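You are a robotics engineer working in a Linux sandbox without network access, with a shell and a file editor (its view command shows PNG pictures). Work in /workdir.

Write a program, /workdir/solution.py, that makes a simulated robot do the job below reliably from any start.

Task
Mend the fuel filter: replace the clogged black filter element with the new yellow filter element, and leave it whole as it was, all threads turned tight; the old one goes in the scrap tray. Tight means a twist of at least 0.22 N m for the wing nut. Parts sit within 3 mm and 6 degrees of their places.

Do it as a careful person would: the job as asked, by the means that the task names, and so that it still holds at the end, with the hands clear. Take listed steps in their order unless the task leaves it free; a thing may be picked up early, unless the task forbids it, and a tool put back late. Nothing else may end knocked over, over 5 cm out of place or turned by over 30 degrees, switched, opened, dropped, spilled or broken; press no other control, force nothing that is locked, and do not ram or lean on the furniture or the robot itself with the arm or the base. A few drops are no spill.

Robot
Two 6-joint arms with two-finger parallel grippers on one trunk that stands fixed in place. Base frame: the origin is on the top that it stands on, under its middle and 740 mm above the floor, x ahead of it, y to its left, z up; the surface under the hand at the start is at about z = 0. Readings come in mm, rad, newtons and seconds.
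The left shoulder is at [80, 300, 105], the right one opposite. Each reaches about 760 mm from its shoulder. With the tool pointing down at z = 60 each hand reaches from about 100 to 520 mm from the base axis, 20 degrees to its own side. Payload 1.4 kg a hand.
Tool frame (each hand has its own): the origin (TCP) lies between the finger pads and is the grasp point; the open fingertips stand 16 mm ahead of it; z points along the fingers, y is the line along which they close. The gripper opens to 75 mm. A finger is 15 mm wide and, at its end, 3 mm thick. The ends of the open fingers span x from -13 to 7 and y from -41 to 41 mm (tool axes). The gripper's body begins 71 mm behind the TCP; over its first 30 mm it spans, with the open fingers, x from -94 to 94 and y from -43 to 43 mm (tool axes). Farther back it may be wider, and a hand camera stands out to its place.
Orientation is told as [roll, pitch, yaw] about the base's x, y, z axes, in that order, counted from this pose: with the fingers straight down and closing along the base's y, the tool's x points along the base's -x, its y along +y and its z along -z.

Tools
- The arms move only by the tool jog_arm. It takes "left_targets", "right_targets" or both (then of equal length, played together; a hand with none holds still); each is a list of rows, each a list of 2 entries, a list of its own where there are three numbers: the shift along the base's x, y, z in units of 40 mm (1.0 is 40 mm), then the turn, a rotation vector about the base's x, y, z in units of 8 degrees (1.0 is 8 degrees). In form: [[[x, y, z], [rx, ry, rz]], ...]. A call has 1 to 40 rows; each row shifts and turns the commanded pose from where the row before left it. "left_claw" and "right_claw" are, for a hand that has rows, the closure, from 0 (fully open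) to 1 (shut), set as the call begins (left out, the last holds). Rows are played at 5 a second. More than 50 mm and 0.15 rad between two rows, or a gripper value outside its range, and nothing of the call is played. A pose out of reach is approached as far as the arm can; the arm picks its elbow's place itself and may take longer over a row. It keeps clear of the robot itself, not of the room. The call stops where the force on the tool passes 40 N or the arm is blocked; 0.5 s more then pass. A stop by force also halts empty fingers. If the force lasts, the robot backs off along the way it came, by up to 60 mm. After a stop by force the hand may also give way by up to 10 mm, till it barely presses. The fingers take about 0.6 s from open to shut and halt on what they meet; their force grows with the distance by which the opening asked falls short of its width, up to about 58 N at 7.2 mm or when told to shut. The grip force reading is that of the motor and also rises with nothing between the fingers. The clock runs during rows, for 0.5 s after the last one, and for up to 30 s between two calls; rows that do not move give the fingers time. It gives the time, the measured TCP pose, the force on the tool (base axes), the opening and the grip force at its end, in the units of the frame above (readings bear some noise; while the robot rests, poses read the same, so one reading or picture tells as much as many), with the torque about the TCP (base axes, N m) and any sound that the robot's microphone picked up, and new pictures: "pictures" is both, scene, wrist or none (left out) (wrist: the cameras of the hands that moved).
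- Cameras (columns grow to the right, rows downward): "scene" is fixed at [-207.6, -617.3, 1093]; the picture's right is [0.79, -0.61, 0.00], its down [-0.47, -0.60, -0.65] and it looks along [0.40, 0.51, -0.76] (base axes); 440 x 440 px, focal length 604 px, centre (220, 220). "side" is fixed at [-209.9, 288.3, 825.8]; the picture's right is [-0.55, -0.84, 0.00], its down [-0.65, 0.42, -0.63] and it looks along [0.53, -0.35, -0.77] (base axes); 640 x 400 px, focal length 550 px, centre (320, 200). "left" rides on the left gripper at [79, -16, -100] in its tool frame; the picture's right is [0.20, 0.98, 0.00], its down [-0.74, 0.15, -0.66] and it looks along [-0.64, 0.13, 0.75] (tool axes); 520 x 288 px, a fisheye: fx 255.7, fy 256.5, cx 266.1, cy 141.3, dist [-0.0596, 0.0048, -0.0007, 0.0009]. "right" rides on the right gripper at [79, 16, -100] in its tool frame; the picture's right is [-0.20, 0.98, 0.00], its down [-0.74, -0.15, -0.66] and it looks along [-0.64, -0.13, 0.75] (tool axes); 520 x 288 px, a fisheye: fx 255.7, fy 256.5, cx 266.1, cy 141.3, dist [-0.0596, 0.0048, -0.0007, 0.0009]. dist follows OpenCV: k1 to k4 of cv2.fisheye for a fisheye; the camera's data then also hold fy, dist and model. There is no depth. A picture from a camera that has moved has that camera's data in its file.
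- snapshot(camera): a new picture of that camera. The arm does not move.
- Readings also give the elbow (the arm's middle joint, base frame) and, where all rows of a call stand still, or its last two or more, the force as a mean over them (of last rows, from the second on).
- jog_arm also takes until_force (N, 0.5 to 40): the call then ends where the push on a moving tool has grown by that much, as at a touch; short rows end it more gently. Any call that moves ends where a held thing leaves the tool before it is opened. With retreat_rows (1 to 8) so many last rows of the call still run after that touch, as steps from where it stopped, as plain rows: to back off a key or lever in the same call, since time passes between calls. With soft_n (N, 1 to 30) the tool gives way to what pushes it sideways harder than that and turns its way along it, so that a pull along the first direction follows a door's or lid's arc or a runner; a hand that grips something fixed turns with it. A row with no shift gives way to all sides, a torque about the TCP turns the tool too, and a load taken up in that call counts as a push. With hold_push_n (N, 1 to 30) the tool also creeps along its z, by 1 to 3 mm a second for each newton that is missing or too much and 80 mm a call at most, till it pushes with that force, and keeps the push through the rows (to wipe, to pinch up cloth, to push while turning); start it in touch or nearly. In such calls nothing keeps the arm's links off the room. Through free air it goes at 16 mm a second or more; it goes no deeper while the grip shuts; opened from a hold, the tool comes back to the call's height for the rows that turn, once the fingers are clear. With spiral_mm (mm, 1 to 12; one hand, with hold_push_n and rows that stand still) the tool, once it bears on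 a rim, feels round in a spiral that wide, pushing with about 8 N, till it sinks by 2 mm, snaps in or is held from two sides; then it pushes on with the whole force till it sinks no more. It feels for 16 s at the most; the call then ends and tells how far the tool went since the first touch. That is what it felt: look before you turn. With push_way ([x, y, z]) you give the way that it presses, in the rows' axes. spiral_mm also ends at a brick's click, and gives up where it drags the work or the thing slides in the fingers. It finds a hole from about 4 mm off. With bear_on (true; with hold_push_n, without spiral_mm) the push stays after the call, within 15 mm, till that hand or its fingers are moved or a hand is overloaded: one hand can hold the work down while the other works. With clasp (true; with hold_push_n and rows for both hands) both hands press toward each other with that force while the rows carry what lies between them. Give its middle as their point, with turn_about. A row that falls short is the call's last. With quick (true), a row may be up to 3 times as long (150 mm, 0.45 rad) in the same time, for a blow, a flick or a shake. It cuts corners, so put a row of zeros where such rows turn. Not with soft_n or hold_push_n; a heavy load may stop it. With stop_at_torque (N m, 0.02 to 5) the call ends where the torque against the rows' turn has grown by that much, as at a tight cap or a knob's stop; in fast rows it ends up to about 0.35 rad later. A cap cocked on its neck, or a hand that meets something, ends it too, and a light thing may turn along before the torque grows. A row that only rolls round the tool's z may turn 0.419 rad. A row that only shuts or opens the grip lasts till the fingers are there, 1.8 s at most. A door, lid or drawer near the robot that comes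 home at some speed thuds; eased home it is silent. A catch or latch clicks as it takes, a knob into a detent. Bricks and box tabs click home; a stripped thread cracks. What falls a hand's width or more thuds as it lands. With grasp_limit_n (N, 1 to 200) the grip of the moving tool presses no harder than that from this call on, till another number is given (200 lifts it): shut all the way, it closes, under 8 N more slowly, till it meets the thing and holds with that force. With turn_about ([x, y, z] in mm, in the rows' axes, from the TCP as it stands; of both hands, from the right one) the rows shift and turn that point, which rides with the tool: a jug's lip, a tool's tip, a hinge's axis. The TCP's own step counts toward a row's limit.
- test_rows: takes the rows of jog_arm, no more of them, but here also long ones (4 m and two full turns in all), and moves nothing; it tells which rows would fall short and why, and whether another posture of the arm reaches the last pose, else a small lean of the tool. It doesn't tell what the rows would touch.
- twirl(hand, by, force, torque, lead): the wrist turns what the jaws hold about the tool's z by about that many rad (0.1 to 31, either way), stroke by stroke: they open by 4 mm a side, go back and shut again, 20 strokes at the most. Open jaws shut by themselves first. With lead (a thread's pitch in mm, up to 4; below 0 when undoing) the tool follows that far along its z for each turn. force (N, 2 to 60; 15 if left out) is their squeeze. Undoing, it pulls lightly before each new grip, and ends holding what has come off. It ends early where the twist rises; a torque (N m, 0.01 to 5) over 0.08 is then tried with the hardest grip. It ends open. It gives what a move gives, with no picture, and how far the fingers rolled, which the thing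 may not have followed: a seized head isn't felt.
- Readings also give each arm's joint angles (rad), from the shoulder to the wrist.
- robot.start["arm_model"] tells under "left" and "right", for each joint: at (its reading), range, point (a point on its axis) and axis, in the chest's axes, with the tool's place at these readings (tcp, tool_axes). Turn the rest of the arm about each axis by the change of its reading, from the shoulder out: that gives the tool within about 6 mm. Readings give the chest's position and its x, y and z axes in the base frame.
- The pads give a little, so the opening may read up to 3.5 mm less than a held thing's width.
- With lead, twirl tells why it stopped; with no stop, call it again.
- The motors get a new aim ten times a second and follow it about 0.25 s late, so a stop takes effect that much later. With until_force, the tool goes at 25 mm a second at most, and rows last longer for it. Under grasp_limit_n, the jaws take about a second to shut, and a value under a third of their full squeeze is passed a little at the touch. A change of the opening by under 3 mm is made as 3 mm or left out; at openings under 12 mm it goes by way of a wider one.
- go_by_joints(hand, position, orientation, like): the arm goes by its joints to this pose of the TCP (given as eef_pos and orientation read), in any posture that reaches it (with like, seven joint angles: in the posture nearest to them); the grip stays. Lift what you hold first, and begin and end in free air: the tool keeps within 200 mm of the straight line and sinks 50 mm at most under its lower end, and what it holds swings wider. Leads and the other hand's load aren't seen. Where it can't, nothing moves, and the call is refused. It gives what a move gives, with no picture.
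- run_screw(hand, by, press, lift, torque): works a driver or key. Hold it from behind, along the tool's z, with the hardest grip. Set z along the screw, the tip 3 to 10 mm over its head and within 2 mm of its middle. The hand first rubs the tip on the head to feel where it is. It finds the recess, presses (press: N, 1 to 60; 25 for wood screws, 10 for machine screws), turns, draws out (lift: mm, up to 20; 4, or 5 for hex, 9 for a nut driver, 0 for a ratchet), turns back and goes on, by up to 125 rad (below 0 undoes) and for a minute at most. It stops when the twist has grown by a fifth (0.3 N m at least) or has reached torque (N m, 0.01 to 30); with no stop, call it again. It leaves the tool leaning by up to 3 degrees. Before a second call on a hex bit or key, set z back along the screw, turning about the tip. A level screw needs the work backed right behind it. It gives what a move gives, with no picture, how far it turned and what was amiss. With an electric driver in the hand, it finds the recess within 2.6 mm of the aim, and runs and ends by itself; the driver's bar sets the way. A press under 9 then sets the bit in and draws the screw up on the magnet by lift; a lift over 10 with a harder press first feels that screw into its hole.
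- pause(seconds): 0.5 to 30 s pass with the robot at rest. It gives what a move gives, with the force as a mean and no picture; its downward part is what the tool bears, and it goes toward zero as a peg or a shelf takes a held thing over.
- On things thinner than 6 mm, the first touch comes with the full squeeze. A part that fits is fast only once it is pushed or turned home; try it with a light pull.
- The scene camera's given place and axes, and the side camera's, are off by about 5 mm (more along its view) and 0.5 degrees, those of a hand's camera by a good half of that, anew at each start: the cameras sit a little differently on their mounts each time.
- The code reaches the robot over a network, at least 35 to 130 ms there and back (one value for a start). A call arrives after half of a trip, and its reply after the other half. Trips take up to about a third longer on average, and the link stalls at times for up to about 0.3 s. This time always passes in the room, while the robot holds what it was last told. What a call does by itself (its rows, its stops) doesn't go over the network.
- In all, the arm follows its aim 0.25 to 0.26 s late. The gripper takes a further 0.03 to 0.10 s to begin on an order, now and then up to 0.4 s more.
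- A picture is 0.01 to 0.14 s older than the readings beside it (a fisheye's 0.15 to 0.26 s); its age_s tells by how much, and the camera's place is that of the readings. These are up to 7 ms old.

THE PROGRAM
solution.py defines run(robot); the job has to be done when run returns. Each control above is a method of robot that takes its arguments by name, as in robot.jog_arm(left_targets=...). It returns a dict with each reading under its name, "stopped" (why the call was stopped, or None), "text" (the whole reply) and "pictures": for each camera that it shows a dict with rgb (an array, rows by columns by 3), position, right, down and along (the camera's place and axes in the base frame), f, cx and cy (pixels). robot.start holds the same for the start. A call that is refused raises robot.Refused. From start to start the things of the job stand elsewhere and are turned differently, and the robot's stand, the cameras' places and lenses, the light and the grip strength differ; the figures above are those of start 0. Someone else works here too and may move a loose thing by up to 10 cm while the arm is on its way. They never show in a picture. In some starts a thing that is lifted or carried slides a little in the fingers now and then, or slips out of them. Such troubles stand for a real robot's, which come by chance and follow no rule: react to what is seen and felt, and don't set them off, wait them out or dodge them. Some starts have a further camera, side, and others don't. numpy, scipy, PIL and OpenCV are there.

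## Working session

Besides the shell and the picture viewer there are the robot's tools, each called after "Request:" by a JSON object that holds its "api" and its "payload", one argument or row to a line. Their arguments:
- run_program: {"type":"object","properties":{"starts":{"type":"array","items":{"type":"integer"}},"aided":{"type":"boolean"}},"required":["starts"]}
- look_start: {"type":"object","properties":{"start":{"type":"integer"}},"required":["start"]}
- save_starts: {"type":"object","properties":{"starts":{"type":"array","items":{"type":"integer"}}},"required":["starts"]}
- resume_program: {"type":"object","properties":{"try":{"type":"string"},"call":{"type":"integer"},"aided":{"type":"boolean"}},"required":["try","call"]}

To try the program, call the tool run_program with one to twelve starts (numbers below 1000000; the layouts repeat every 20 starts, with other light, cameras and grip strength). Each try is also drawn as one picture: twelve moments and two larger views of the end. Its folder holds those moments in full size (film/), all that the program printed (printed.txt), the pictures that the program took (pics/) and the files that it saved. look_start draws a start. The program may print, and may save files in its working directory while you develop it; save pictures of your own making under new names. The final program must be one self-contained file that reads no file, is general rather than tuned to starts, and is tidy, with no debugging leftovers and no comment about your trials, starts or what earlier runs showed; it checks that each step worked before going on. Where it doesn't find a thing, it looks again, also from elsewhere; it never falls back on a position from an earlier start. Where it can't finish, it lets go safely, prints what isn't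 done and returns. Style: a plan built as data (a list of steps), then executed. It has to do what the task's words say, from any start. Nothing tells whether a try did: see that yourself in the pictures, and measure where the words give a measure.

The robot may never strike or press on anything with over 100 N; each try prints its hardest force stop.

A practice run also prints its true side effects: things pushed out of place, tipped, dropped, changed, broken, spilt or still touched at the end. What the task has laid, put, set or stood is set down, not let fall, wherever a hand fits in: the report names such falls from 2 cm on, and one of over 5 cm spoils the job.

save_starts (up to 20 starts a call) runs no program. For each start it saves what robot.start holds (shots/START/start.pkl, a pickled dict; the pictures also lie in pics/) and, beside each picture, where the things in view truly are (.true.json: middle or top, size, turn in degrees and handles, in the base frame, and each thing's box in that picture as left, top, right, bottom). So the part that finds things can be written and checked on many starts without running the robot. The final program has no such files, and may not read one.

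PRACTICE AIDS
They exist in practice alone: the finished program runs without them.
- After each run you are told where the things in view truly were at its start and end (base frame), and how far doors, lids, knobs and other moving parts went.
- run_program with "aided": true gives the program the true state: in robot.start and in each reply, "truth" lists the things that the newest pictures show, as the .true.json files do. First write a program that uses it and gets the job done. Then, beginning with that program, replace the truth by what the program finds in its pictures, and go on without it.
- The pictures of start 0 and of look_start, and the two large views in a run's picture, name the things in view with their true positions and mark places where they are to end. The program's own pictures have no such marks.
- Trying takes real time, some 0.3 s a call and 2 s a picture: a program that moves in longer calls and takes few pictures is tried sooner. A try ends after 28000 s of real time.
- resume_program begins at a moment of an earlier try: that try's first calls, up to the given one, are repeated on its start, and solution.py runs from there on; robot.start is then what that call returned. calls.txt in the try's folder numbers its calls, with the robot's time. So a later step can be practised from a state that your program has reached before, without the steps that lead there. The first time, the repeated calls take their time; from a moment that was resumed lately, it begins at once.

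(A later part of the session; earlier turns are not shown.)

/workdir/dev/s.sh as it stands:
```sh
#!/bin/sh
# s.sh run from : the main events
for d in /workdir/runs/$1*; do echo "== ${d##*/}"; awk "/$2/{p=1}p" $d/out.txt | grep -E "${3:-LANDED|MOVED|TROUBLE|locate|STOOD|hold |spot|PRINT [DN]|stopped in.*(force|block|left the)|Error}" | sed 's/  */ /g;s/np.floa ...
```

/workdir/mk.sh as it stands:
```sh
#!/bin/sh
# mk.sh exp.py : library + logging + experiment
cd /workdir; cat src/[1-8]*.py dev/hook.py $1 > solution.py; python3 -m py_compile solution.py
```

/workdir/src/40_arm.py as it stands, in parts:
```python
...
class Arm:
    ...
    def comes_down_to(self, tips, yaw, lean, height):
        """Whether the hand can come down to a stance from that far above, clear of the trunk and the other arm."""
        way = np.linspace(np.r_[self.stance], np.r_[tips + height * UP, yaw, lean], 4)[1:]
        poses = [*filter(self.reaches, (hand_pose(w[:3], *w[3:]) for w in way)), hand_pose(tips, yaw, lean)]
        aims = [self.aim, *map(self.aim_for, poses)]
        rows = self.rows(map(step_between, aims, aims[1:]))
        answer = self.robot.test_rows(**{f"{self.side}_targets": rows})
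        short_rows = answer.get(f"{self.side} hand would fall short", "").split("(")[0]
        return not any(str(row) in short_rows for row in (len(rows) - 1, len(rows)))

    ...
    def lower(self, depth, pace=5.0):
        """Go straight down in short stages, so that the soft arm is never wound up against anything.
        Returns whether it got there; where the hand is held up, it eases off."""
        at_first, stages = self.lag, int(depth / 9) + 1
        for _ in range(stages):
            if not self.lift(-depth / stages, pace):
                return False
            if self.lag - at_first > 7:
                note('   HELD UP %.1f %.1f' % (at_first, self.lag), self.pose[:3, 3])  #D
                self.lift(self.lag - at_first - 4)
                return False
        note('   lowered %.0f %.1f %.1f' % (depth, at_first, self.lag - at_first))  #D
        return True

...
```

```bash
cd /workdir; cp -r src src_v4; grep -E "HELD|TROUBLE|locate (spring|lid|wash|wing)|out of reach" runs/026*/out.txt | cut -c10-170 | head -20; grep -h " lowered " runs/026*/out.txt | awk '{printf "%.0f\n",$5}' | sort -n | uniq -c | tr '\n' ';' | sed 's/  */ /g'; echo;  grep -h " enter " runs/026*/out.txt | awk '{printf "%.1f/%s ",$3,$4}'; echo; grep -h " height " runs/026*/out.txt | awk '{printf "%s ",$3}'; echo; for d in runs/026*; do grep -E " twist " $d/out.txt | tail -4 | sed 's/  */ /g' | tr '\n' ' '; grep "sight wing" $d/out.txt | tail -1 | grep -o "z [0-9.]* yaw [-0-9]*"; done; ./mk.sh dev/e8.py
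```

```text
start57/out.txt:[331] TROUBLE a part slipped out of the fingers
 1 -6; 5 -3; 11 -2; 27 -1; 17 -0; 25 0; 35 1; 53 2; 32 3; 11 4; 9 5; 2 6;
-6.0/2.5 -6.4/2.5 -6.1/2.5 -5.6/2.5 -5.6/2.5 -7.4/2.5 -7.0/2.5 -6.2/2.5 -5.7/2.5 -6.1/2.5 -6.6/2.5 -6.2/2.5 -6.2/2.5 -5.7/2.5 -6.2/2.5 -5.1/2.5 -6.6/2.5 -6.1/2.5 -2.8/2.5 -4.2/4.5 -6.2/2.5 -5.1/2.5 -6.4/2.5 -6.7/2.5 -5.4/2.5 -2.6/2.5 -2.5/4.5 -6.5/6.5 -6.3/2.5 -7.2/2.5 -6.2/2.5 -4.5/2.5 -6.0/2.5 
0.2 0.2 0.8 0.1 -0.1 -1.0 -2.3 -0.8 -0.2 0.1 0.9 1.7 -2.7 -1.3 0.5 -0.8 -2.5 -3.1 -0.7 -1.5 -1.7 0.4 -1.5 -2.1 -1.4 -0.8 0.2 2.0 -1.2 -0.9 -1.0 -0.6 3.4 
[671] twist [-0.04, 0.07, 0.2] -149.8 15.8 [672] twist [0.08, 0.18, 0.41] -150.5 15.8 [673] twist [0.05, 0.1, 0.46] -152.0 15.8 z 109.26 yaw 48
[636] twist [-0.1, 0.1, 0.2] 98.4 15.6 [637] twist [-0.02, 0.0, 0.44] 98.0 15.6 z 108.92 yaw -61
[668] twist [0.31, -0.11, 0.19] -78.2 15.8 [669] twist [-0.23, 0.06, 0.36] -78.7 15.8 [670] twist [0.24, -0.06, 0.44] -80.4 15.8 z 109.16 yaw -60
[657] twist [-0.17, -0.05, 0.23] 106.9 15.8 [658] twist [0.01, -0.14, 0.39] 106.5 15.8 [659] twist [0.0, -0.09, 0.51] 104.7 15.8 z 109.69 yaw -54
[643] twist [-0.08, -0.09, 0.23] 106.7 15.9 [644] twist [-0.02, -0.2, 0.41] 106.4 15.9 [645] twist [-0.07, -0.19, 0.44] 104.5 15.9 z 109.46 yaw -54
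[642] twist [0.07, -0.2, 0.17] 106.9 15.8 [643] twist [-0.12, -0.18, 0.44] 106.6 15.8 z 108.58 yaw -52
```

```bash
cd /workdir && grep -h -A1 -E " lowered [0-9]+ [-0-9.]+ (4\.[5-9]|[5-9]\.)" runs/026*/out.txt | grep -v '^--' | cut -c1-40 | sed 's/  */ /g' | paste - - ; sed -i 's/self.lag - at_first > 7:/self.lag - at_first > 8:/' src/40_arm.py; ./mk.sh dev/e8.py
```

```text
[237] lowered 76 -4.9 5.0	[238] down -0.81 -0.88 [1.1, -1.82, 3
[383] lowered 90 -2.0 4.8	[384] down 19.89 18.24 [0.69, -1.94, 
[168] lowered 76 -1.5 4.8	[169] down 2.36 2.26 [-0.35, -0.02, 6
[171] lowered 76 -2.1 4.8	[172] down 1.60 0.84 [-0.04, -0.17, 0
[204] lowered 76 -0.9 5.0	[205] down 3.05 2.95 [0.67, -1.06, 4.
[382] lowered 90 -1.7 6.0	[383] down 21.32 19.70 [-0.21, -0.23,
[236] lowered 76 -1.8 4.6	[237] down 1.73 1.64 [0.83, -0.48, 3.
[270] lowered 76 -0.2 4.8	[271] down 3.36 0.83 [-0.58, -0.19, 1
[366] lowered 90 -0.4 6.0	[367] down 22.40 20.12 [0.54, -0.37, 
[249] lowered 62 -1.4 4.9	[252] settled [-0.38 0.73 -0.76]
[480] lowered 11 -0.7 4.6	[480] first -2.08
[175] lowered 76 -2.4 4.5	[176] down 1.10 1.10 [1.42, -0.15, 3.
```

Request:
{"api": "run_program", "payload": {
  "starts": [54,56,59,50,47,42],
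  "aided": true
}}

```text
start 54: the program ran to its end; ended at 2032 s after 1090 calls; force stops 0; side effects: none; picture: runs/027_start54/film.png
truly, at the start (base frame, mm): yellow filter element middle [210.0, 104.0, 25.0], turned -9.0 degrees; filter lid middle [248.0, -84.0, 73.0], turned -85.0 degrees; nylon sealing washer middle [248.0, -84.0, 105.0], turned -85.0 degrees; wing nut middle [248.0, -84.0, 120.0], turned -85.0 degrees; scrap top [184.0, -230.0, 4.0], turned -94.0 degrees; pump barrel middle [347.0, -344.0, 36.0], turned -85.0 degrees; pump barrel middle [302.0, -348.0, 36.0], turned -85.0 degrees; delivery valve middle [351.0, -400.0, 23.0], turned -85.0 degrees; pump barrel middle [257.0, -351.0, 36.0], turned -85.0 degrees; delivery valve middle [306.0, -403.0, 23.0], turned -85.0 degrees; copper washer middle [355.0, -452.0, 21.0], turned -85.0 degrees; parts board middle [286.0, -427.0, 22.0], turned -85.0 degrees; delivery valve middle [262.0, -407.0, 23.0], turned -85.0 degrees; copper washer middle [311.0, -455.0, 21.0], turned -85.0 degrees; pump barrel middle [212.0, -355.0, 36.0], turned -85.0 degrees; valve spring middle [359.0, -501.0, 22.0], turned -85.0 degrees
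truly, at the end (base frame, mm): filter lid middle [249.0, -83.0, 73.0], turned -100.0 degrees; nylon sealing washer middle [248.0, -83.0, 105.0], turned -86.0 degrees; wing nut middle [248.0, -84.0, 120.0], turned -69.0 degrees; clogged black filter element middle [182.0, -227.0, 29.0], turned -37.0 degrees; scrap top [184.0, -230.0, 4.0], turned -94.0 degrees; pump barrel middle [257.0, -351.0, 36.0], turned -85.0 degrees; pump barrel middle [302.0, -348.0, 36.0], turned -85.0 degrees; pump barrel middle [212.0, -355.0, 36.0], turned -85.0 degrees; pump barrel middle [347.0, -344.0, 36.0], turned -85.0 degrees; delivery valve middle [262.0, -407.0, 23.0], turned -85.0 degrees; delivery valve middle [306.0, -403.0, 23.0], turned -85.0 degrees; parts board middle [286.0, -427.0, 22.0], turned -85.0 degrees; delivery valve middle [217.0, -410.0, 23.0], turned -85.0 degrees; delivery valve middle [351.0, -400.0, 23.0], turned -85.0 degrees; copper washer middle [266.0, -459.0, 21.0], turned -85.0 degrees; copper washer middle [311.0, -455.0, 21.0], turned -85.0 degrees

start 56: the program ran to its end; ended at 962 s after 575 calls; force stops 0; side effects: none; picture: runs/027_start56/film.png
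truly, at the start (base frame, mm): yellow filter element middle [150.0, 137.0, 25.0], turned -51.0 degrees; filter lid middle [222.0, 33.0, 73.0], turned -93.0 degrees; nylon sealing washer middle [222.0, 33.0, 105.0], turned -93.0 degrees; wing nut middle [222.0, 33.0, 120.0], turned -93.0 degrees; scrap top [164.0, -117.0, 4.0], turned -90.0 degrees; pump barrel middle [287.0, -238.0, 36.0], turned -93.0 degrees; delivery valve middle [284.0, -294.0, 23.0], turned -93.0 degrees; copper washer middle [282.0, -346.0, 21.0], turned -93.0 degrees; valve spring middle [279.0, -395.0, 22.0], turned -93.0 degrees; pump barrel middle [242.0, -236.0, 36.0], turned -93.0 degrees; delivery valve middle [239.0, -292.0, 23.0], turned -93.0 degrees; copper washer middle [237.0, -343.0, 21.0], turned -93.0 degrees; parts board middle [216.0, -312.0, 22.0], turned -93.0 degrees; valve spring middle [234.0, -393.0, 22.0], turned -93.0 degrees; pump barrel middle [197.0, -233.0, 36.0], turned -93.0 degrees; delivery valve middle [194.0, -289.0, 23.0], turned -93.0 degrees
truly, at the end (base frame, mm): yellow filter element middle [66.0, 130.0, 25.0], turned -32.0 degrees; element spring middle [267.0, 135.0, 8.0], turned -71.0 degrees; filter lid middle [267.0, 418.0, 29.0], turned -6.0 degrees; nylon sealing washer middle [171.0, 300.0, 4.0], turned -126.0 degrees; wing nut middle [185.0, 230.0, 10.0], turned -140.0 degrees; clogged black filter element middle [165.0, -114.0, 29.0], turned -110.0 degrees; scrap top [164.0, -117.0, 4.0], turned -90.0 degrees; copper washer middle [282.0, -346.0, 21.0], turned -93.0 degrees; copper washer middle [237.0, -343.0, 21.0], turned -93.0 degrees; valve spring middle [279.0, -395.0, 22.0], turned -93.0 degrees; delivery valve middle [284.0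, -294.0, 23.0], turned -93.0 degrees; valve spring middle [234.0, -393.0, 22.0], turned -93.0 degrees; delivery valve middle [239.0, -292.0, 23.0], turned -93.0 degrees; pump barrel middle [287.0, -238.0, 36.0], turned -93.0 degrees; copper washer middle [192.0, -341.0, 21.0], turned -93.0 degrees; pump barrel middle [242.0, -236.0, 36.0], turned -93.0 degrees

start 59: the program ran to its end; ended at 2002 s after 1090 calls; force stops 0; side effects: none; picture: runs/027_start59/film.png
truly, at the start (base frame, mm): yellow filter element middle [136.0, 3.0, 25.0], turned -12.0 degrees; filter lid middle [246.0, 48.0, 73.0], turned -85.0 degrees; nylon sealing washer middle [246.0, 48.0, 105.0], turned -85.0 degrees; wing nut middle [246.0, 48.0, 120.0], turned -85.0 degrees; scrap top [237.0, -116.0, 4.0], turned -82.0 degrees; copper washer middle [359.0, -318.0, 21.0], turned -85.0 degrees; delivery valve middle [354.0, -266.0, 23.0], turned -85.0 degrees; valve spring middle [363.0, -368.0, 22.0], turned -85.0 degrees; pump barrel middle [348.0, -210.0, 36.0], turned -85.0 degrees; copper washer middle [314.0, -322.0, 21.0], turned -85.0 degrees; delivery valve middle [309.0, -271.0, 23.0], turned -85.0 degrees; valve spring middle [319.0, -372.0, 22.0], turned -85.0 degrees; pump barrel middle [303.0, -215.0, 36.0], turned -85.0 degrees; parts board middle [289.0, -295.0, 22.0], turned -85.0 degrees; copper washer middle [269.0, -327.0, 21.0], turned -85.0 degrees; delivery valve middle [264.0, -275.0, 23.0], turned -85.0 degrees
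truly, at the end (base frame, mm): filter lid middle [246.0, 48.0, 73.0], turned -84.0 degrees; nylon sealing washer middle [245.0, 49.0, 105.0], turned -65.0 degrees; wing nut middle [246.0, 48.0, 120.0], turned -56.0 degrees; clogged black filter element middle [234.0, -115.0, 29.0], turned -99.0 degrees; scrap top [237.0, -116.0, 4.0], turned -82.0 degrees; copper washer middle [269.0, -327.0, 21.0], turned -85.0 degrees; valve spring middle [274.0, -376.0, 22.0], turned -85.0 degrees; copper washer middle [224.0, -331.0, 21.0], turned -85.0 degrees; copper washer middle [314.0, -322.0, 21.0], turned -85.0 degrees; valve spring middle [229.0, -381.0, 22.0], turned -85.0 degrees; valve spring middle [319.0, -372.0, 22.0], turned -85.0 degrees; delivery valve middle [264.0, -275.0, 23.0], turned -85.0 degrees; delivery valve middle [219.0, -279.0, 23.0], turned -85.0 degrees; delivery valve middle [309.0, -271.0, 23.0], turned -85.0 degrees; parts board middle [289.0, -295.0, 22.0], turned -85.0 degrees; copper washer middle [359.0, -318.0, 21.0], turned -85.0 degrees

start 50: the program ran to its end; ended at 1030 s after 587 calls; force stops 0; side effects: none; picture: runs/027_start50/film.png
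truly, at the start (base frame, mm): yellow filter element middle [272.0, 119.0, 25.0], turned 54.0 degrees; filter lid middle [217.0, 25.0, 73.0], turned -90.0 degrees; nylon sealing washer middle [217.0, 26.0, 105.0], turned -90.0 degrees; wing nut middle [217.0, 25.0, 120.0], turned -90.0 degrees; scrap top [240.0, -116.0, 4.0], turned -86.0 degrees; pump barrel middle [292.0, -242.0, 36.0], turned -90.0 degrees; delivery valve middle [292.0, -298.0, 23.0], turned -90.0 degrees; copper washer middle [292.0, -350.0, 21.0], turned -90.0 degrees; valve spring middle [291.0, -400.0, 22.0], turned -90.0 degrees; pump barrel middle [247.0, -242.0, 36.0], turned -90.0 degrees; delivery valve middle [247.0, -298.0, 23.0], turned -90.0 degrees; copper washer middle [247.0, -350.0, 21.0], turned -90.0 degrees; parts board middle [224.0, -320.0, 22.0], turned -90.0 degrees; valve spring middle [246.0, -400.0, 22.0], turned -90.0 degrees; pump barrel middle [202.0, -241.0, 36.0], turned -90.0 degrees; valve spring middle [201.0, -399.0, 22.0], turned -90.0 degrees
truly, at the end (base frame, mm): yellow filter element middle [217.0, 26.0, 43.0], turned 57.0 degrees; element spring middle [126.0, 178.0, 8.0], turned -18.0 degrees; filter lid middle [319.0, 289.0, 29.0], turned -35.0 degrees; nylon sealing washer middle [194.0, 221.0, 4.0], turned -15.0 degrees; wing nut middle [294.0, 148.0, 10.0], turned -33.0 degrees; clogged black filter element middle [237.0, -115.0, 29.0], turned -109.0 degrees; scrap top [240.0, -116.0, 4.0], turned -86.0 degrees; copper washer middle [247.0, -350.0, 21.0], turned -90.0 degrees; copper washer middle [292.0, -350.0, 21.0], turned -90.0 degrees; delivery valve middle [247.0, -298.0, 23.0], turned -90.0 degrees; delivery valve middle [292.0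, -298.0, 23.0], turned -90.0 degrees; valve spring middle [246.0, -400.0, 22.0], turned -90.0 degrees; copper washer middle [202.0, -349.0, 21.0], turned -90.0 degrees; valve spring middle [291.0, -400.0, 22.0], turned -90.0 degrees; pump barrel middle [247.0, -242.0, 36.0], turned -90.0 degrees; parts board middle [224.0, -320.0, 22.0], turned -90.0 degrees

start 47: the program ran to its end; ended at 1691 s after 917 calls; force stops 0; side effects: none; picture: runs/027_start47/film.png
truly, at the start (base frame, mm): yellow filter element middle [223.0, 350.0, 25.0], turned 173.0 degrees; filter lid middle [292.0, 132.0, 73.0], turned -95.0 degrees; nylon sealing washer middle [292.0, 132.0, 105.0], turned -95.0 degrees; wing nut middle [292.0, 132.0, 120.0], turned -95.0 degrees; scrap top [193.0, 5.0, 4.0], turned -125.0 degrees; valve spring middle [329.0, -298.0, 22.0], turned -95.0 degrees; copper washer middle [333.0, -248.0, 21.0], turned -95.0 degrees; valve spring middle [284.0, -294.0, 22.0], turned -95.0 degrees; delivery valve middle [338.0, -197.0, 23.0], turned -95.0 degrees; copper washer middle [289.0, -244.0, 21.0], turned -95.0 degrees; delivery valve middle [294.0, -192.0, 23.0], turned -95.0 degrees; pump barrel middle [344.0, -141.0, 36.0], turned -95.0 degrees; fuel filter leaflet middle [575.0, 220.0, 133.0], turned -105.0 degrees; valve spring middle [239.0, -290.0, 22.0], turned -95.0 degrees; copper washer middle [244.0, -240.0, 21.0], turned -95.0 degrees; parts board middle [269.0, -212.0, 22.0], turned -95.0 degrees
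truly, at the end (base frame, mm): filter lid middle [291.0, 132.0, 73.0], turned -96.0 degrees; nylon sealing washer middle [291.0, 132.0, 105.0], turned -94.0 degrees; wing nut middle [292.0, 132.0, 120.0], turned -39.0 degrees; clogged black filter element middle [193.0, 4.0, 29.0], turned -125.0 degrees; scrap top [193.0, 5.0, 4.0], turned -125.0 degrees; valve spring middle [284.0, -294.0, 22.0], turned -95.0 degrees; valve spring middle [239.0, -290.0, 22.0], turned -95.0 degrees; valve spring middle [329.0, -298.0, 22.0], turned -95.0 degrees; valve spring middle [194.0, -285.0, 22.0], turned -95.0 degrees; copper washer middle [289.0, -244.0, 21.0], turned -95.0 degrees; copper washer middle [244.0, -240.0, 21.0], turned -95.0 degrees; copper washer middle [333.0, -248.0, 21.0], turned -95.0 degrees; valve holder middle [162.0, -393.0, 24.0], turned -95.0 degrees; copper washer middle [199.0, -236.0, 21.0], turned -95.0 degrees; delivery valve middle [294.0, -192.0, 23.0], turned -95.0 degrees; delivery valve middle [249.0, -188.0, 23.0], turned -95.0 degrees

start 42: the program ran to its end; ended at 1553 s after 1117 calls; force stops 0; side effects: none; picture: runs/027_start42/film.png
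truly, at the start (base frame, mm): yellow filter element middle [165.0, 116.0, 25.0], turned 23.0 degrees; filter lid middle [248.0, -26.0, 73.0], turned -86.0 degrees; nylon sealing washer middle [248.0, -26.0, 105.0], turned -86.0 degrees; wing nut middle [248.0, -26.0, 120.0], turned -86.0 degrees; scrap top [231.0, -180.0, 4.0], turned -74.0 degrees; pump barrel middle [345.0, -286.0, 36.0], turned -86.0 degrees; delivery valve middle [349.0, -342.0, 23.0], turned -86.0 degrees; pump barrel middle [300.0, -290.0, 36.0], turned -86.0 degrees; delivery valve middle [304.0, -345.0, 23.0], turned -86.0 degrees; copper washer middle [352.0, -394.0, 21.0], turned -86.0 degrees; pump barrel middle [255.0, -293.0, 36.0], turned -86.0 degrees; parts board middle [283.0, -369.0, 22.0], turned -86.0 degrees; copper washer middle [307.0, -397.0, 21.0], turned -86.0 degrees; delivery valve middle [259.0, -349.0, 23.0], turned -86.0 degrees; valve spring middle [356.0, -444.0, 22.0], turned -86.0 degrees; copper washer middle [263.0, -401.0, 21.0], turned -86.0 degrees
truly, at the end (base frame, mm): yellow filter element middle [249.0, -25.0, 43.0], turned -29.0 degrees; element spring middle [248.0, -25.0, 76.0], turned -126.0 degrees; filter lid middle [215.0, 119.0, 29.0], turned -156.0 degrees; nylon sealing washer middle [132.0, 59.0, 4.0], turned -145.0 degrees; wing nut middle [231.0, 143.0, 10.0], turned 151.0 degrees; clogged black filter element middle [231.0, -181.0, 29.0], turned -104.0 degrees; scrap top [231.0, -180.0, 4.0], turned -74.0 degrees; pump barrel middle [300.0, -290.0, 36.0], turned -86.0 degrees; pump barrel middle [255.0, -293.0, 36.0], turned -86.0 degrees; delivery valve middle [304.0, -345.0, 23.0], turned -86.0 degrees; pump barrel middle [345.0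, -286.0, 36.0], turned -86.0 degrees; delivery valve middle [259.0, -349.0, 23.0], turned -86.0 degrees; parts board middle [283.0, -369.0, 22.0], turned -86.0 degrees; copper washer middle [307.0, -397.0, 21.0], turned -86.0 degrees; delivery valve middle [349.0, -342.0, 23.0], turned -86.0 degrees; copper washer middle [263.0, -401.0, 21.0], turned -86.0 degrees
```

```bash
cd /workdir; for r in 56 50 42; do dev/s.sh 027_start$r "STEP forget" "MOVED|TROUBLE|locate|hold |HELD|out of reach" 170 | tail -16; done; for r in 54 59 47; do grep -E "TROUBLE|HELD" runs/027_start$r/out.txt; done; for r in 56 50 42; do  tail -60 runs/027_start$r/out.txt | grep "would fall" | sed -E 's/^.*>> //; s/hand would fall short//;s/the arm would meet//; s/no clear posture reaches the last pose from here//; s/ rad about the base axes//; s/it does with the tool//' | tail -7| cut -c1-200; echo; done
```

```text
== 027_start56
== 027_start50
[518] MOVED new element [311. 37.] [-23. -1.]
[518] hold left 0.15 [0 0]
[533] locate new element 0 err [ 0.6 -0. 0. ] tilt 0/0
[533] hold left 0.15 [-0.4 0. ]
[578] MOVED spring [132. 179.] [-19. -70.]
[579] TROUBLE no hand gets at the spring
[851] HELD UP 1.0 9.1 [236.08 -17.63 140.56]
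[856] HELD UP 1.4 16.4 [236.1 -17.08 139.82]
[859] TROUBLE the spring does not go down to its seat
[880] hold left 0.1 [0 0]
[914] MOVED lid [189. 309.] [-54. 61.]
[922] hold left 0.25 [0.8 0. ]
[936] locate lid 0 err [-2.5 0.3 -0.5] tilt 0/0
[952] hold left 0.05 [-1.2]
[967] TROUBLE a part slipped out of the fingers
[980] locate lid 137 err [0.3 2.5 0.8] tilt 137/137
[981] hold left 0.38 [0.3]
[1019] HELD UP -2.2 10.3 [195.34 232.89 56.41]
[1021] TROUBLE the lid does not come down flat
[1035] TROUBLE there is no room for the lid
[1107] HELD UP -3.4 10.1 [195.34 232.9 56.2 ]
[1111] TROUBLE the left hand does not reach [207. 251. 130.]
[510]    HELD UP 0.8 9.4 [429.49 -64.38  29.  ]
[512] TROUBLE the spring does not come down flat
[480]    HELD UP 0.9 11.1 [386.32  95.89  28.99]
[482] TROUBLE the washer does not come down flat
[562]    HELD UP 1.1 9.6 [394.19  84.25  46.13]
[564] TROUBLE the spring does not come down flat
[847]    HELD UP 2.6 11.3 [368.64 169.8   53.18]
[848] TROUBLE the left hand does not get to [369. 172.  26.]
[17] TROUBLE the right hand's camera does not find the filter


["left : row 1, 2 (row 1:  the robot's body; short by 90.0 mm and 1.641 rad; )"]
["left : row 1, 2 (row 1:  the robot's body; short by 83.0 mm and 1.676 rad; ;  turned by [-0.157, 0.506, 0.017])"]
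["left : row 4 (row 4:  the robot's body; short by 41.0 mm and 0.0 rad; ;  turned by [0.105, 0.087, -0.227])"]
["left : row 1 (row 1:  the robot's body; short by 73.0 mm and 1.606 rad; )"]
["left : row 1, 2 (row 1:  the robot's body; short by 131.0 mm and 2.094 rad; another posture of the arm reaches the last pose)"]
["left : row 1 (row 1:  the robot's body; short by 116.0 mm and 2.391 rad; another posture of the arm reaches the last pose)"]
["left : row 1, 2 (row 1:  the robot's body; short by 133.0 mm and 2.147 rad; another posture of the arm reaches the last pose)"]
```

```bash
cd /workdir && dev/s.sh 027_start56 "STEP odd" "STEP|MOVED|TROUBLE|locate|hold |HELD|out of reach" 190 | tail -16; head -22 runs/027_start47/out.txt | sed 's/  */ /g' | cut -c1-200; awk '/MOVED spring/{p=1}p' runs/027_start42/out.txt | sed 's/  */ /g' | grep -Ev " self | cand |would fall|PRINT|lowered| down " | cut -c1-170 | head -120 | awk -F'[][]' '$2>=835'
```

```text
[553] >> ["left hand out of reach, approached as far as the arm can: row 1 (row 1: the arm would meet the robot's body; short by 17.0 mm and 0.0 rad)"]
[554] >> ["left hand out of reach, approached as far as the arm can: row 1 (row 1: the arm would meet the robot's body; short by 16.0 mm and 0.0 rad)"]
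[554] TROUBLE the left hand does not get to [271. 343. 150.]
[556] >> ["left hand out of reach, approached as far as the arm can: row 1 (row 1: the arm would meet the robot's body; short by 10.0 mm and 0.0 rad)"]
[557] >> ["left hand out of reach, approached as far as the arm can: row 1 (row 1: the arm would meet the robot's body; short by 16.0 mm and 0.0 rad)"]
[561] >> ["left hand out of reach, approached as far as the arm can: row 1 (row 1: the arm would meet the robot's body; short by 17.0 mm and 0.0 rad)"]
[561] TROUBLE the left hand does not get to [271. 343. 150.]
[563] >> ["left hand out of reach, approached as far as the arm can: row 1 (row 1: the arm would meet the robot's body; short by 11.0 mm and 0.0 rad)"]
[564] >> ["left hand out of reach, approached as far as the arm can: row 1 (row 1: the arm would meet the robot's body; short by 16.0 mm and 0.0 rad)"]
[567] >> ["left hand out of reach, approached as far as the arm can: row 1 (row 1: the arm would meet the robot's body; short by 17.0 mm and 0.0 rad)"]
[568] TROUBLE the left hand does not get to [271. 343. 150.]
[570] >> ["left hand out of reach, approached as far as the arm can: row 1 (row 1: the arm would meet the robot's body; short by 11.0 mm and 0.0 rad)"]
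[571] >> ["left hand out of reach, approached as far as the arm can: row 1 (row 1: the arm would meet the robot's body; short by 16.0 mm and 0.0 rad)"]
[572] >> ["left hand out of reach, approached as far as the arm can: row 1 (row 1: the arm would meet the robot's body; short by 15.0 mm and 0.0 rad)"]
[574] >> ["left hand out of reach, approached as far as the arm can: row 1 (row 1: the arm would meet the robot's body; short by 16.0 mm and 0.0 rad)"]
[575] TROUBLE the left hand does not get to [271. 343. 150.]
[0] STEP find the filter
[0] cand 0 [288. 128.] 0.22 [0.57]
[0] cand 0 [294. 122.] 0.20 [0.55]
[2] filter [292.37 126.17 0. ] 84.52327486674668 ([292.0, 132.0, 73.0], -95.0, 0) {'scene': array([ 1.88, -4.18, 0. ]), 'side': array([-1.88, 4.18, 0. ])}
[2] STEP take the hands' bearings from the filter
[11] self [-2.28 0.28 1.74 -0.96 1.73 0.72] 0.41 396
[13] self [ 1.08 1.42 -1.27 -0.06 -0.01 -0.18] 0.34 239
[15] self [0. 0. 0. 0. 0. 0.] 0.00 0
[17] self [ 0.08 0.36 -0.21 0.07 -0.05 -0.07] 0.26 102
[17] TROUBLE the right hand's camera does not find the filter
[17] PRINT Trouble in 'take the hands' bearings from the filter': the right hand's camera does not find the filter
[27] self [-0.01 0.4 -0.08 -0.16 0. -0.04] 0.33 379
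[29] self [ 0.58 0.71 -0.65 0.18 0.01 -0.07] 0.39 253
[31] self [ 0.07 0.02 -0.37 0.02 0.05 -0.01] 0.32 76
[33] self [ 0.29 0.42 -0.73 -0.15 -0.11 0.1 ] 0.42 135
[43] self [-2.2 -1.82 -4.21 -0.8 -0.63 2.19] 0.61 290
[45] self [-1.68 0.04 -0.78 -0.26 -0.29 -0.05] 0.54 384
[47] self [-0.81 0.14 0.11 0.05 0.09 -0.09] 0.54 399
[49] self [-0.12 1.22 0.27 -0.15 -0.03 0.11] 0.60 335
[51] self [-0.1 -0.16 0.84 0.08 -0.13 -0.08] 0.52 438
[53] self [ 0.13 1.04 -0.15 0.15 0.07 0.11] 0.56 292
[53] STEP find the scrap tray
[835] grasp [ 0.11 0.06 -0.01 0.03 0.99 0.01] 0.40 [ 0.15 -0.03 -0.03 0.04 1.45 -0.08] 0.42 0.2 err [ 0.8 -2.1 -1.6] tilt 0/2
[835] miss [-0.2 -0.77 -0. ]
[837] grasp [ 0.09 0.07 -0.01 0.03 0.97 0.04] 0.37 [ 0.09 -0.15 -0.02 0.05 1.46 -0.08] 0.39 0.4 err [ 0.8 -1.7 -1.7] tilt 0/2
[837] miss [ 0.02 -0.08 -0. ]
[839] first -3.00
[840] enter -3.22 2.5 [1.2, -1.5, 1.6] [-1.17 1.01 2.78]
[842] HELD UP 2.8 11.4 [235.45 -17.95 140.33]
[844] enter -3.42 4.5 [-0.4, 1.2, 2.0] [-1.32 1.17 6.99]
[847] HELD UP 11.3 26.4 [235.37 -17.71 139.35]
[851] HELD UP 1.0 9.1 [236.08 -17.63 140.56]
[856] HELD UP 1.4 16.4 [236.1 -17.08 139.82]
[861] grasp [ 0.35 0.45 -0.15 -0. 0.27 -0.08] 0.42 [ 0.91 0.46 -0.84 0.02 0.33 0.04] 0.44 0.2 err [ 1. -1.8 -2.1] tilt 1/2
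[861] spot [282.83 99.26 0. ] 0.11 [0]
[863] grasp [ 0.27 -0.02 -0.08 0.05 0.25 -0.14] 0.47 [ 1.01 0.38 -1.01 0.03 0.4 -0.16] 0.50 0.5 err [ 0.8 -1.5 -1.8] tilt 0/1
[863] clutter 0.000
[876] grasp [ 0.18 -0.15 -0.09 0.03 0.22 0.04] 0.37 [ 1.18 0.07 -1.65 0.01 0.55 -0.02] 0.40 0.5 err [ 1.6 -0.5 -1.6] tilt 0/1
[876] height 1.6
[880] sight spring [-1.28 0. 0.04 0.04 0.02 -0. ] 0.48 87 z 0.04 yaw -42 err [ 0.3 -1.5 0. ] tilt 0/0
[880] hold left 0.1 [0 0]
[882] sight spring [-0.02 0.74 0.42 0.03 0.03 0.01] 0.51 87 z 0.46 yaw -42 err [ 0.2 -0.8 0.5] tilt 0/0
[890] settled [-0.45 0.43 -0.7 ]
[891] sight spring [ 0.41 -0.11 -0.08 0.01 -0. -0. ] 0.51 87 z 0.37 yaw -42 err [ 0.7 -0.9 0.4] tilt 0/0
[892] grip spring 15.6 27.9
[894] grasp [-0.57 0.34 -0.09 0.01 -0.32 -0.04] 0.42 [-0.3 -0.25 -0.51 0.01 -0.08 -0.02] 0.48 1.2 err [0.5 0.1 1.4] tilt 0/0
[896] grasp [-1.02 -0.01 -0.45 0.02 -0.02 0.05] 0.40 [ 0.67 0.33 -2.89 0.01 0.49 -0.07] 0.54 0.6 err [-0.9 -1. 0.7] tilt 0/1
[899] grasp [-1.25 -0.11 -0.54 0.02 0.26 -0.08] 0.46 [ 0.15 0.29 -2.35 0. 0.69 -0.07] 0.54 0.4 err [-1. -0.4 0.2] tilt 0/1
[899] miss [-0.34 0.51 -0. ]
[901] first -7.98
[902] enter -7.48 2.5 [-0.5, 0.6, 0.0] [-0.17 1.1 -1.52]
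[914] sight spring [0.32 0.38 0.19 0.06 0.05 0. ] 0.46 76 z 68.19 yaw -61 err [ 0.3 -0.6 0.2] tilt 0/0
[914] STEP forget
[914] MOVED lid [189. 309.] [-54. 61.]
[914] STEP put the lid on the stud
[922] hold left 0.25 [0.8 0. ]
[924] sight lid [-6.51 9.7 0.27 -0.04 -0.01 0. ] 0.05 311 z 0.27 yaw 30 err [ 46.9 -50.3 -0.2] tilt 0/0
[936] locate lid 0 err [-2.5 0.3 -0.5] tilt 0/0
[952] hold left 0.05 [-1.2]
[954] sight lid [ 0.41 -0.41 -0.12 0.1 -0.08 -0. ] 0.46 309 z -0.12 yaw -64 err [-2.1 -0.2 -0.6] tilt 0/0
[962] settled [-0.66 -0.61 -0.22]
[963] sight lid [ 0.65 -0.03 0.14 0.12 -0.13 0.01] 0.41 282 z 0.03 yaw -64 err [-1.4 -0.2 -0.5] tilt 0/0
[964] grip lid 23.4 28.3
[966] grasp [-0.26 0.11 0.28 0.15 0.15 -0.29] 0.49 [-0.31 0.11 0.38 0.16 0.18 -0.39] 0.49 0.1 err [-1.4 -0.2 -0.1] tilt 0/0
[966] spot [282.83 99.26 0. ] 0.05 [0]
[967] >> ['stopped in row 11 (left hand): the held thing left the tool; the commanded pose is now the measured one']
[967] TROUBLE a part slipped out of the fingers
[980] locate lid 137 err [0.3 2.5 0.8] tilt 137/137
[981] hold left 0.38 [0.3]
[983] sight lid [ 0.51 -1.55 -0.07 0.02 -0.06 -0.72] 0.56 206 z -0.07 yaw 14 err [0.8 1. 0.7] tilt 137/137
[995] settled [ 0.08 -0.07 -0.8 ]
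[996] sight lid [-0.08 0.38 1.19 0.08 -0.33 0.38] 0.53 241 z 1.12 yaw 15 err [0.6 1.3 1.9] tilt 137/137
[997] grip lid 66.0 26.5
[999] grasp [-0.05 0.16 -0.03 -0.01 -0.29 0.23] 0.51 [-0.04 0.16 -0.03 -0.01 -0.3 0.23] 0.51 0.0 err [0.4 1. 2.6] tilt 137/136
[1006] spot [192.83 249.26 0. ] -1.04 [1.85]
[1009] grasp [ 0.1 0.2 0.14 -0.01 -0.51 0.28] 0.60 [ 0.11 0.19 0.18 -0.01 -0.51 0.27] 0.60 0.0 err [-0.4 -2. 2.4] tilt 58/57
[1009] clutter 0.000
[1019] HELD UP -2.2 10.3 [195.34 232.89 56.41]
[1021] grasp [ 0.15 0.2 0.16 -0.01 -0.55 0.34] 0.64 [ 0.17 0.19 0.19 -0.01 -0.56 0.33] 0.64 0.0 err [-0. -2. 1.9] tilt 57/57
[1023] grasp [ 0.16 0.19 0.14 -0.01 -0.57 0.29] 0.62 [ 0.17 0.19 0.15 -0.01 -0.59 0.3 ] 0.62 0.0 err [ 0.5 -1.4 2.6] tilt 58/58
[1035] TROUBLE there is no room for the lid
[1037] grasp [ 0.15 0.21 0.09 -0.01 -0.59 0.34] 0.62 [ 0.16 0.2 0.1 -0.01 -0.62 0.33] 0.62 0.0 err [ 0.5 -1.4 2.5] tilt 58/58
[1049] TROUBLE there is no room for the lid
[1051] grasp [ 0.16 0.21 0.09 -0.01 -0.61 0.32] 0.62 [ 0.17 0.21 0.1 -0.01 -0.63 0.31] 0.62 0.0 err [ 0.5 -1.4 2.5] tilt 58/58
[1063] TROUBLE there is no room for the lid
[1065] grasp [ 0.15 0.21 0.07 -0.01 -0.62 0.32] 0.62 [ 0.16 0.21 0.08 -0.01 -0.64 0.31] 0.62 0.0 err [ 0.5 -1.4 2.5] tilt 58/58
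[1077] TROUBLE there is no room for the lid
[1079] grasp [ 0.15 0.2 0.09 -0.01 -0.63 0.31] 0.62 [ 0.16 0.2 0.1 -0.01 -0.64 0.31] 0.61 0.0 err [ 0.5 -1.4 2.5] tilt 58/58
[1091] TROUBLE there is no room for the lid
[1093] grasp [ 0.17 0.2 0.06 -0.01 -0.68 0.31] 0.61 [ 0.18 0.2 0.07 -0.01 -0.7 0.31] 0.61 0.0 err [ 0.5 -1.4 2.5] tilt 58/58
[1105] TROUBLE there is no room for the lid
[1107] HELD UP -3.4 10.1 [195.34 232.9 56.2 ]
[1111] TROUBLE the left hand does not reach [207. 251. 130.]
[1113] TROUBLE the left hand does not reach [207. 251. 130.]
[1115] TROUBLE the left hand does not reach [207. 251. 130.]
[1117] TROUBLE the left hand does not reach [207. 251. 130.]
[1117] cpu 85.56446441499999
```

```bash
cd /workdir && awk '/MOVED spring/{p=1}p' runs/027_start50/out.txt | cut -c1-220 | head -8; grep -n -m1 -B12 -A6 "out of reach" runs/027_start56/out.txt | sed 's/  */ /g' | cut -c1-200
```

```text
[578] MOVED spring [132. 179.] [-19. -70.]
[578] STEP put the spring on the stud
[579] TROUBLE no hand gets at the spring
[579] PRINT Trouble in 'put the spring on the stud': no hand gets at the spring
[581] TROUBLE no hand gets at the spring
[581] PRINT Trouble in 'put the spring on the stud': no hand gets at the spring
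[583] TROUBLE no hand gets at the spring
[583] PRINT Trouble in 'put the spring on the stud': no hand gets at the spring
255-[494] settled [-0.15 -0.15 -0.23]
256-[495] sight washer [ 0.07 -0.41 0.01 -0.01 -0.04 -0. ] 0.56 83 z -0.07 yaw -9 err [ 1.8 1.2 -0.1] tilt 0/0
257-[496] grip washer 21.1 28.0
258-[498] grasp [-0.02 0.36 -0.01 -0.02 -0.35 -0.05] 0.51 [ 0.08 0.41 -0.06 -0.03 -0.01 0.06] 0.52 0.1 err [ 2. 2.2 -0. ] tilt 0/0
259-[500] >> ["left hand would fall short: row 4 (row 4: the arm would meet the robot's body; short by 45.0 mm and 0.0 rad; no clear posture reaches the last pose from here; it does with the tool turn
260-[501] >> ["left hand would fall short: row 4 (row 4: the arm would meet the robot's body; short by 44.0 mm and 0.0 rad; no clear posture reaches the last pose from here; it does with the tool turn
261-[503] >> ["left hand would fall short: row 4 (row 4: the arm would meet the robot's body; short by 45.0 mm and 0.0 rad; no clear posture reaches the last pose from here; it does with the tool turn
262-[504] >> ["left hand would fall short: row 4 (row 4: the arm would meet the robot's body; short by 44.0 mm and 0.0 rad; no clear posture reaches the last pose from here; it does with the tool turn
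263-[515] lowered 76 0.8 0.9
264-[516] down 0.70 0.49 [-1.04, -0.13, 4.28] [0.31 0. 3.48]
265-[517] grasp [-0.25 0.13 0.04 -0. -0.66 0.01] 0.41 [-0.64 0.13 0.53 -0. -0.23 0.02] 0.40 0.1 err [2.1 1.8 0.5] tilt 0/0
266-[517] height -0.5
267:[520] >> ["left hand out of reach, approached as far as the arm can: row 1 (row 1: the arm would meet the robot's body; short by 7.0 mm and 0.0 rad)"]
268-[521] sight washer [-0.3 -1.01 0.12 -0.01 0.03 0. ] 0.36 83 z 0.12 yaw -92 err [1.9 0.6 0.1] tilt 0/0
269-[521] STEP odd
270-[521] hold left 0.1 [0 0]
271-[522] >> ["left hand out of reach, approached as far as the arm can: row 1 (row 1: the arm would meet the robot's body; short by 19.0 mm and 0.0 rad)"]
272-[523] >> ["left hand out of reach, approached as far as the arm can: row 1 (row 1: the arm would meet the robot's body; short by 17.0 mm and 0.0 rad)"]
273-[524] >> ["left hand out of reach, approached as far as the arm can: row 1 (row 1: the arm would meet the robot's body; short by 19.0 mm and 0.0 rad)"]
```

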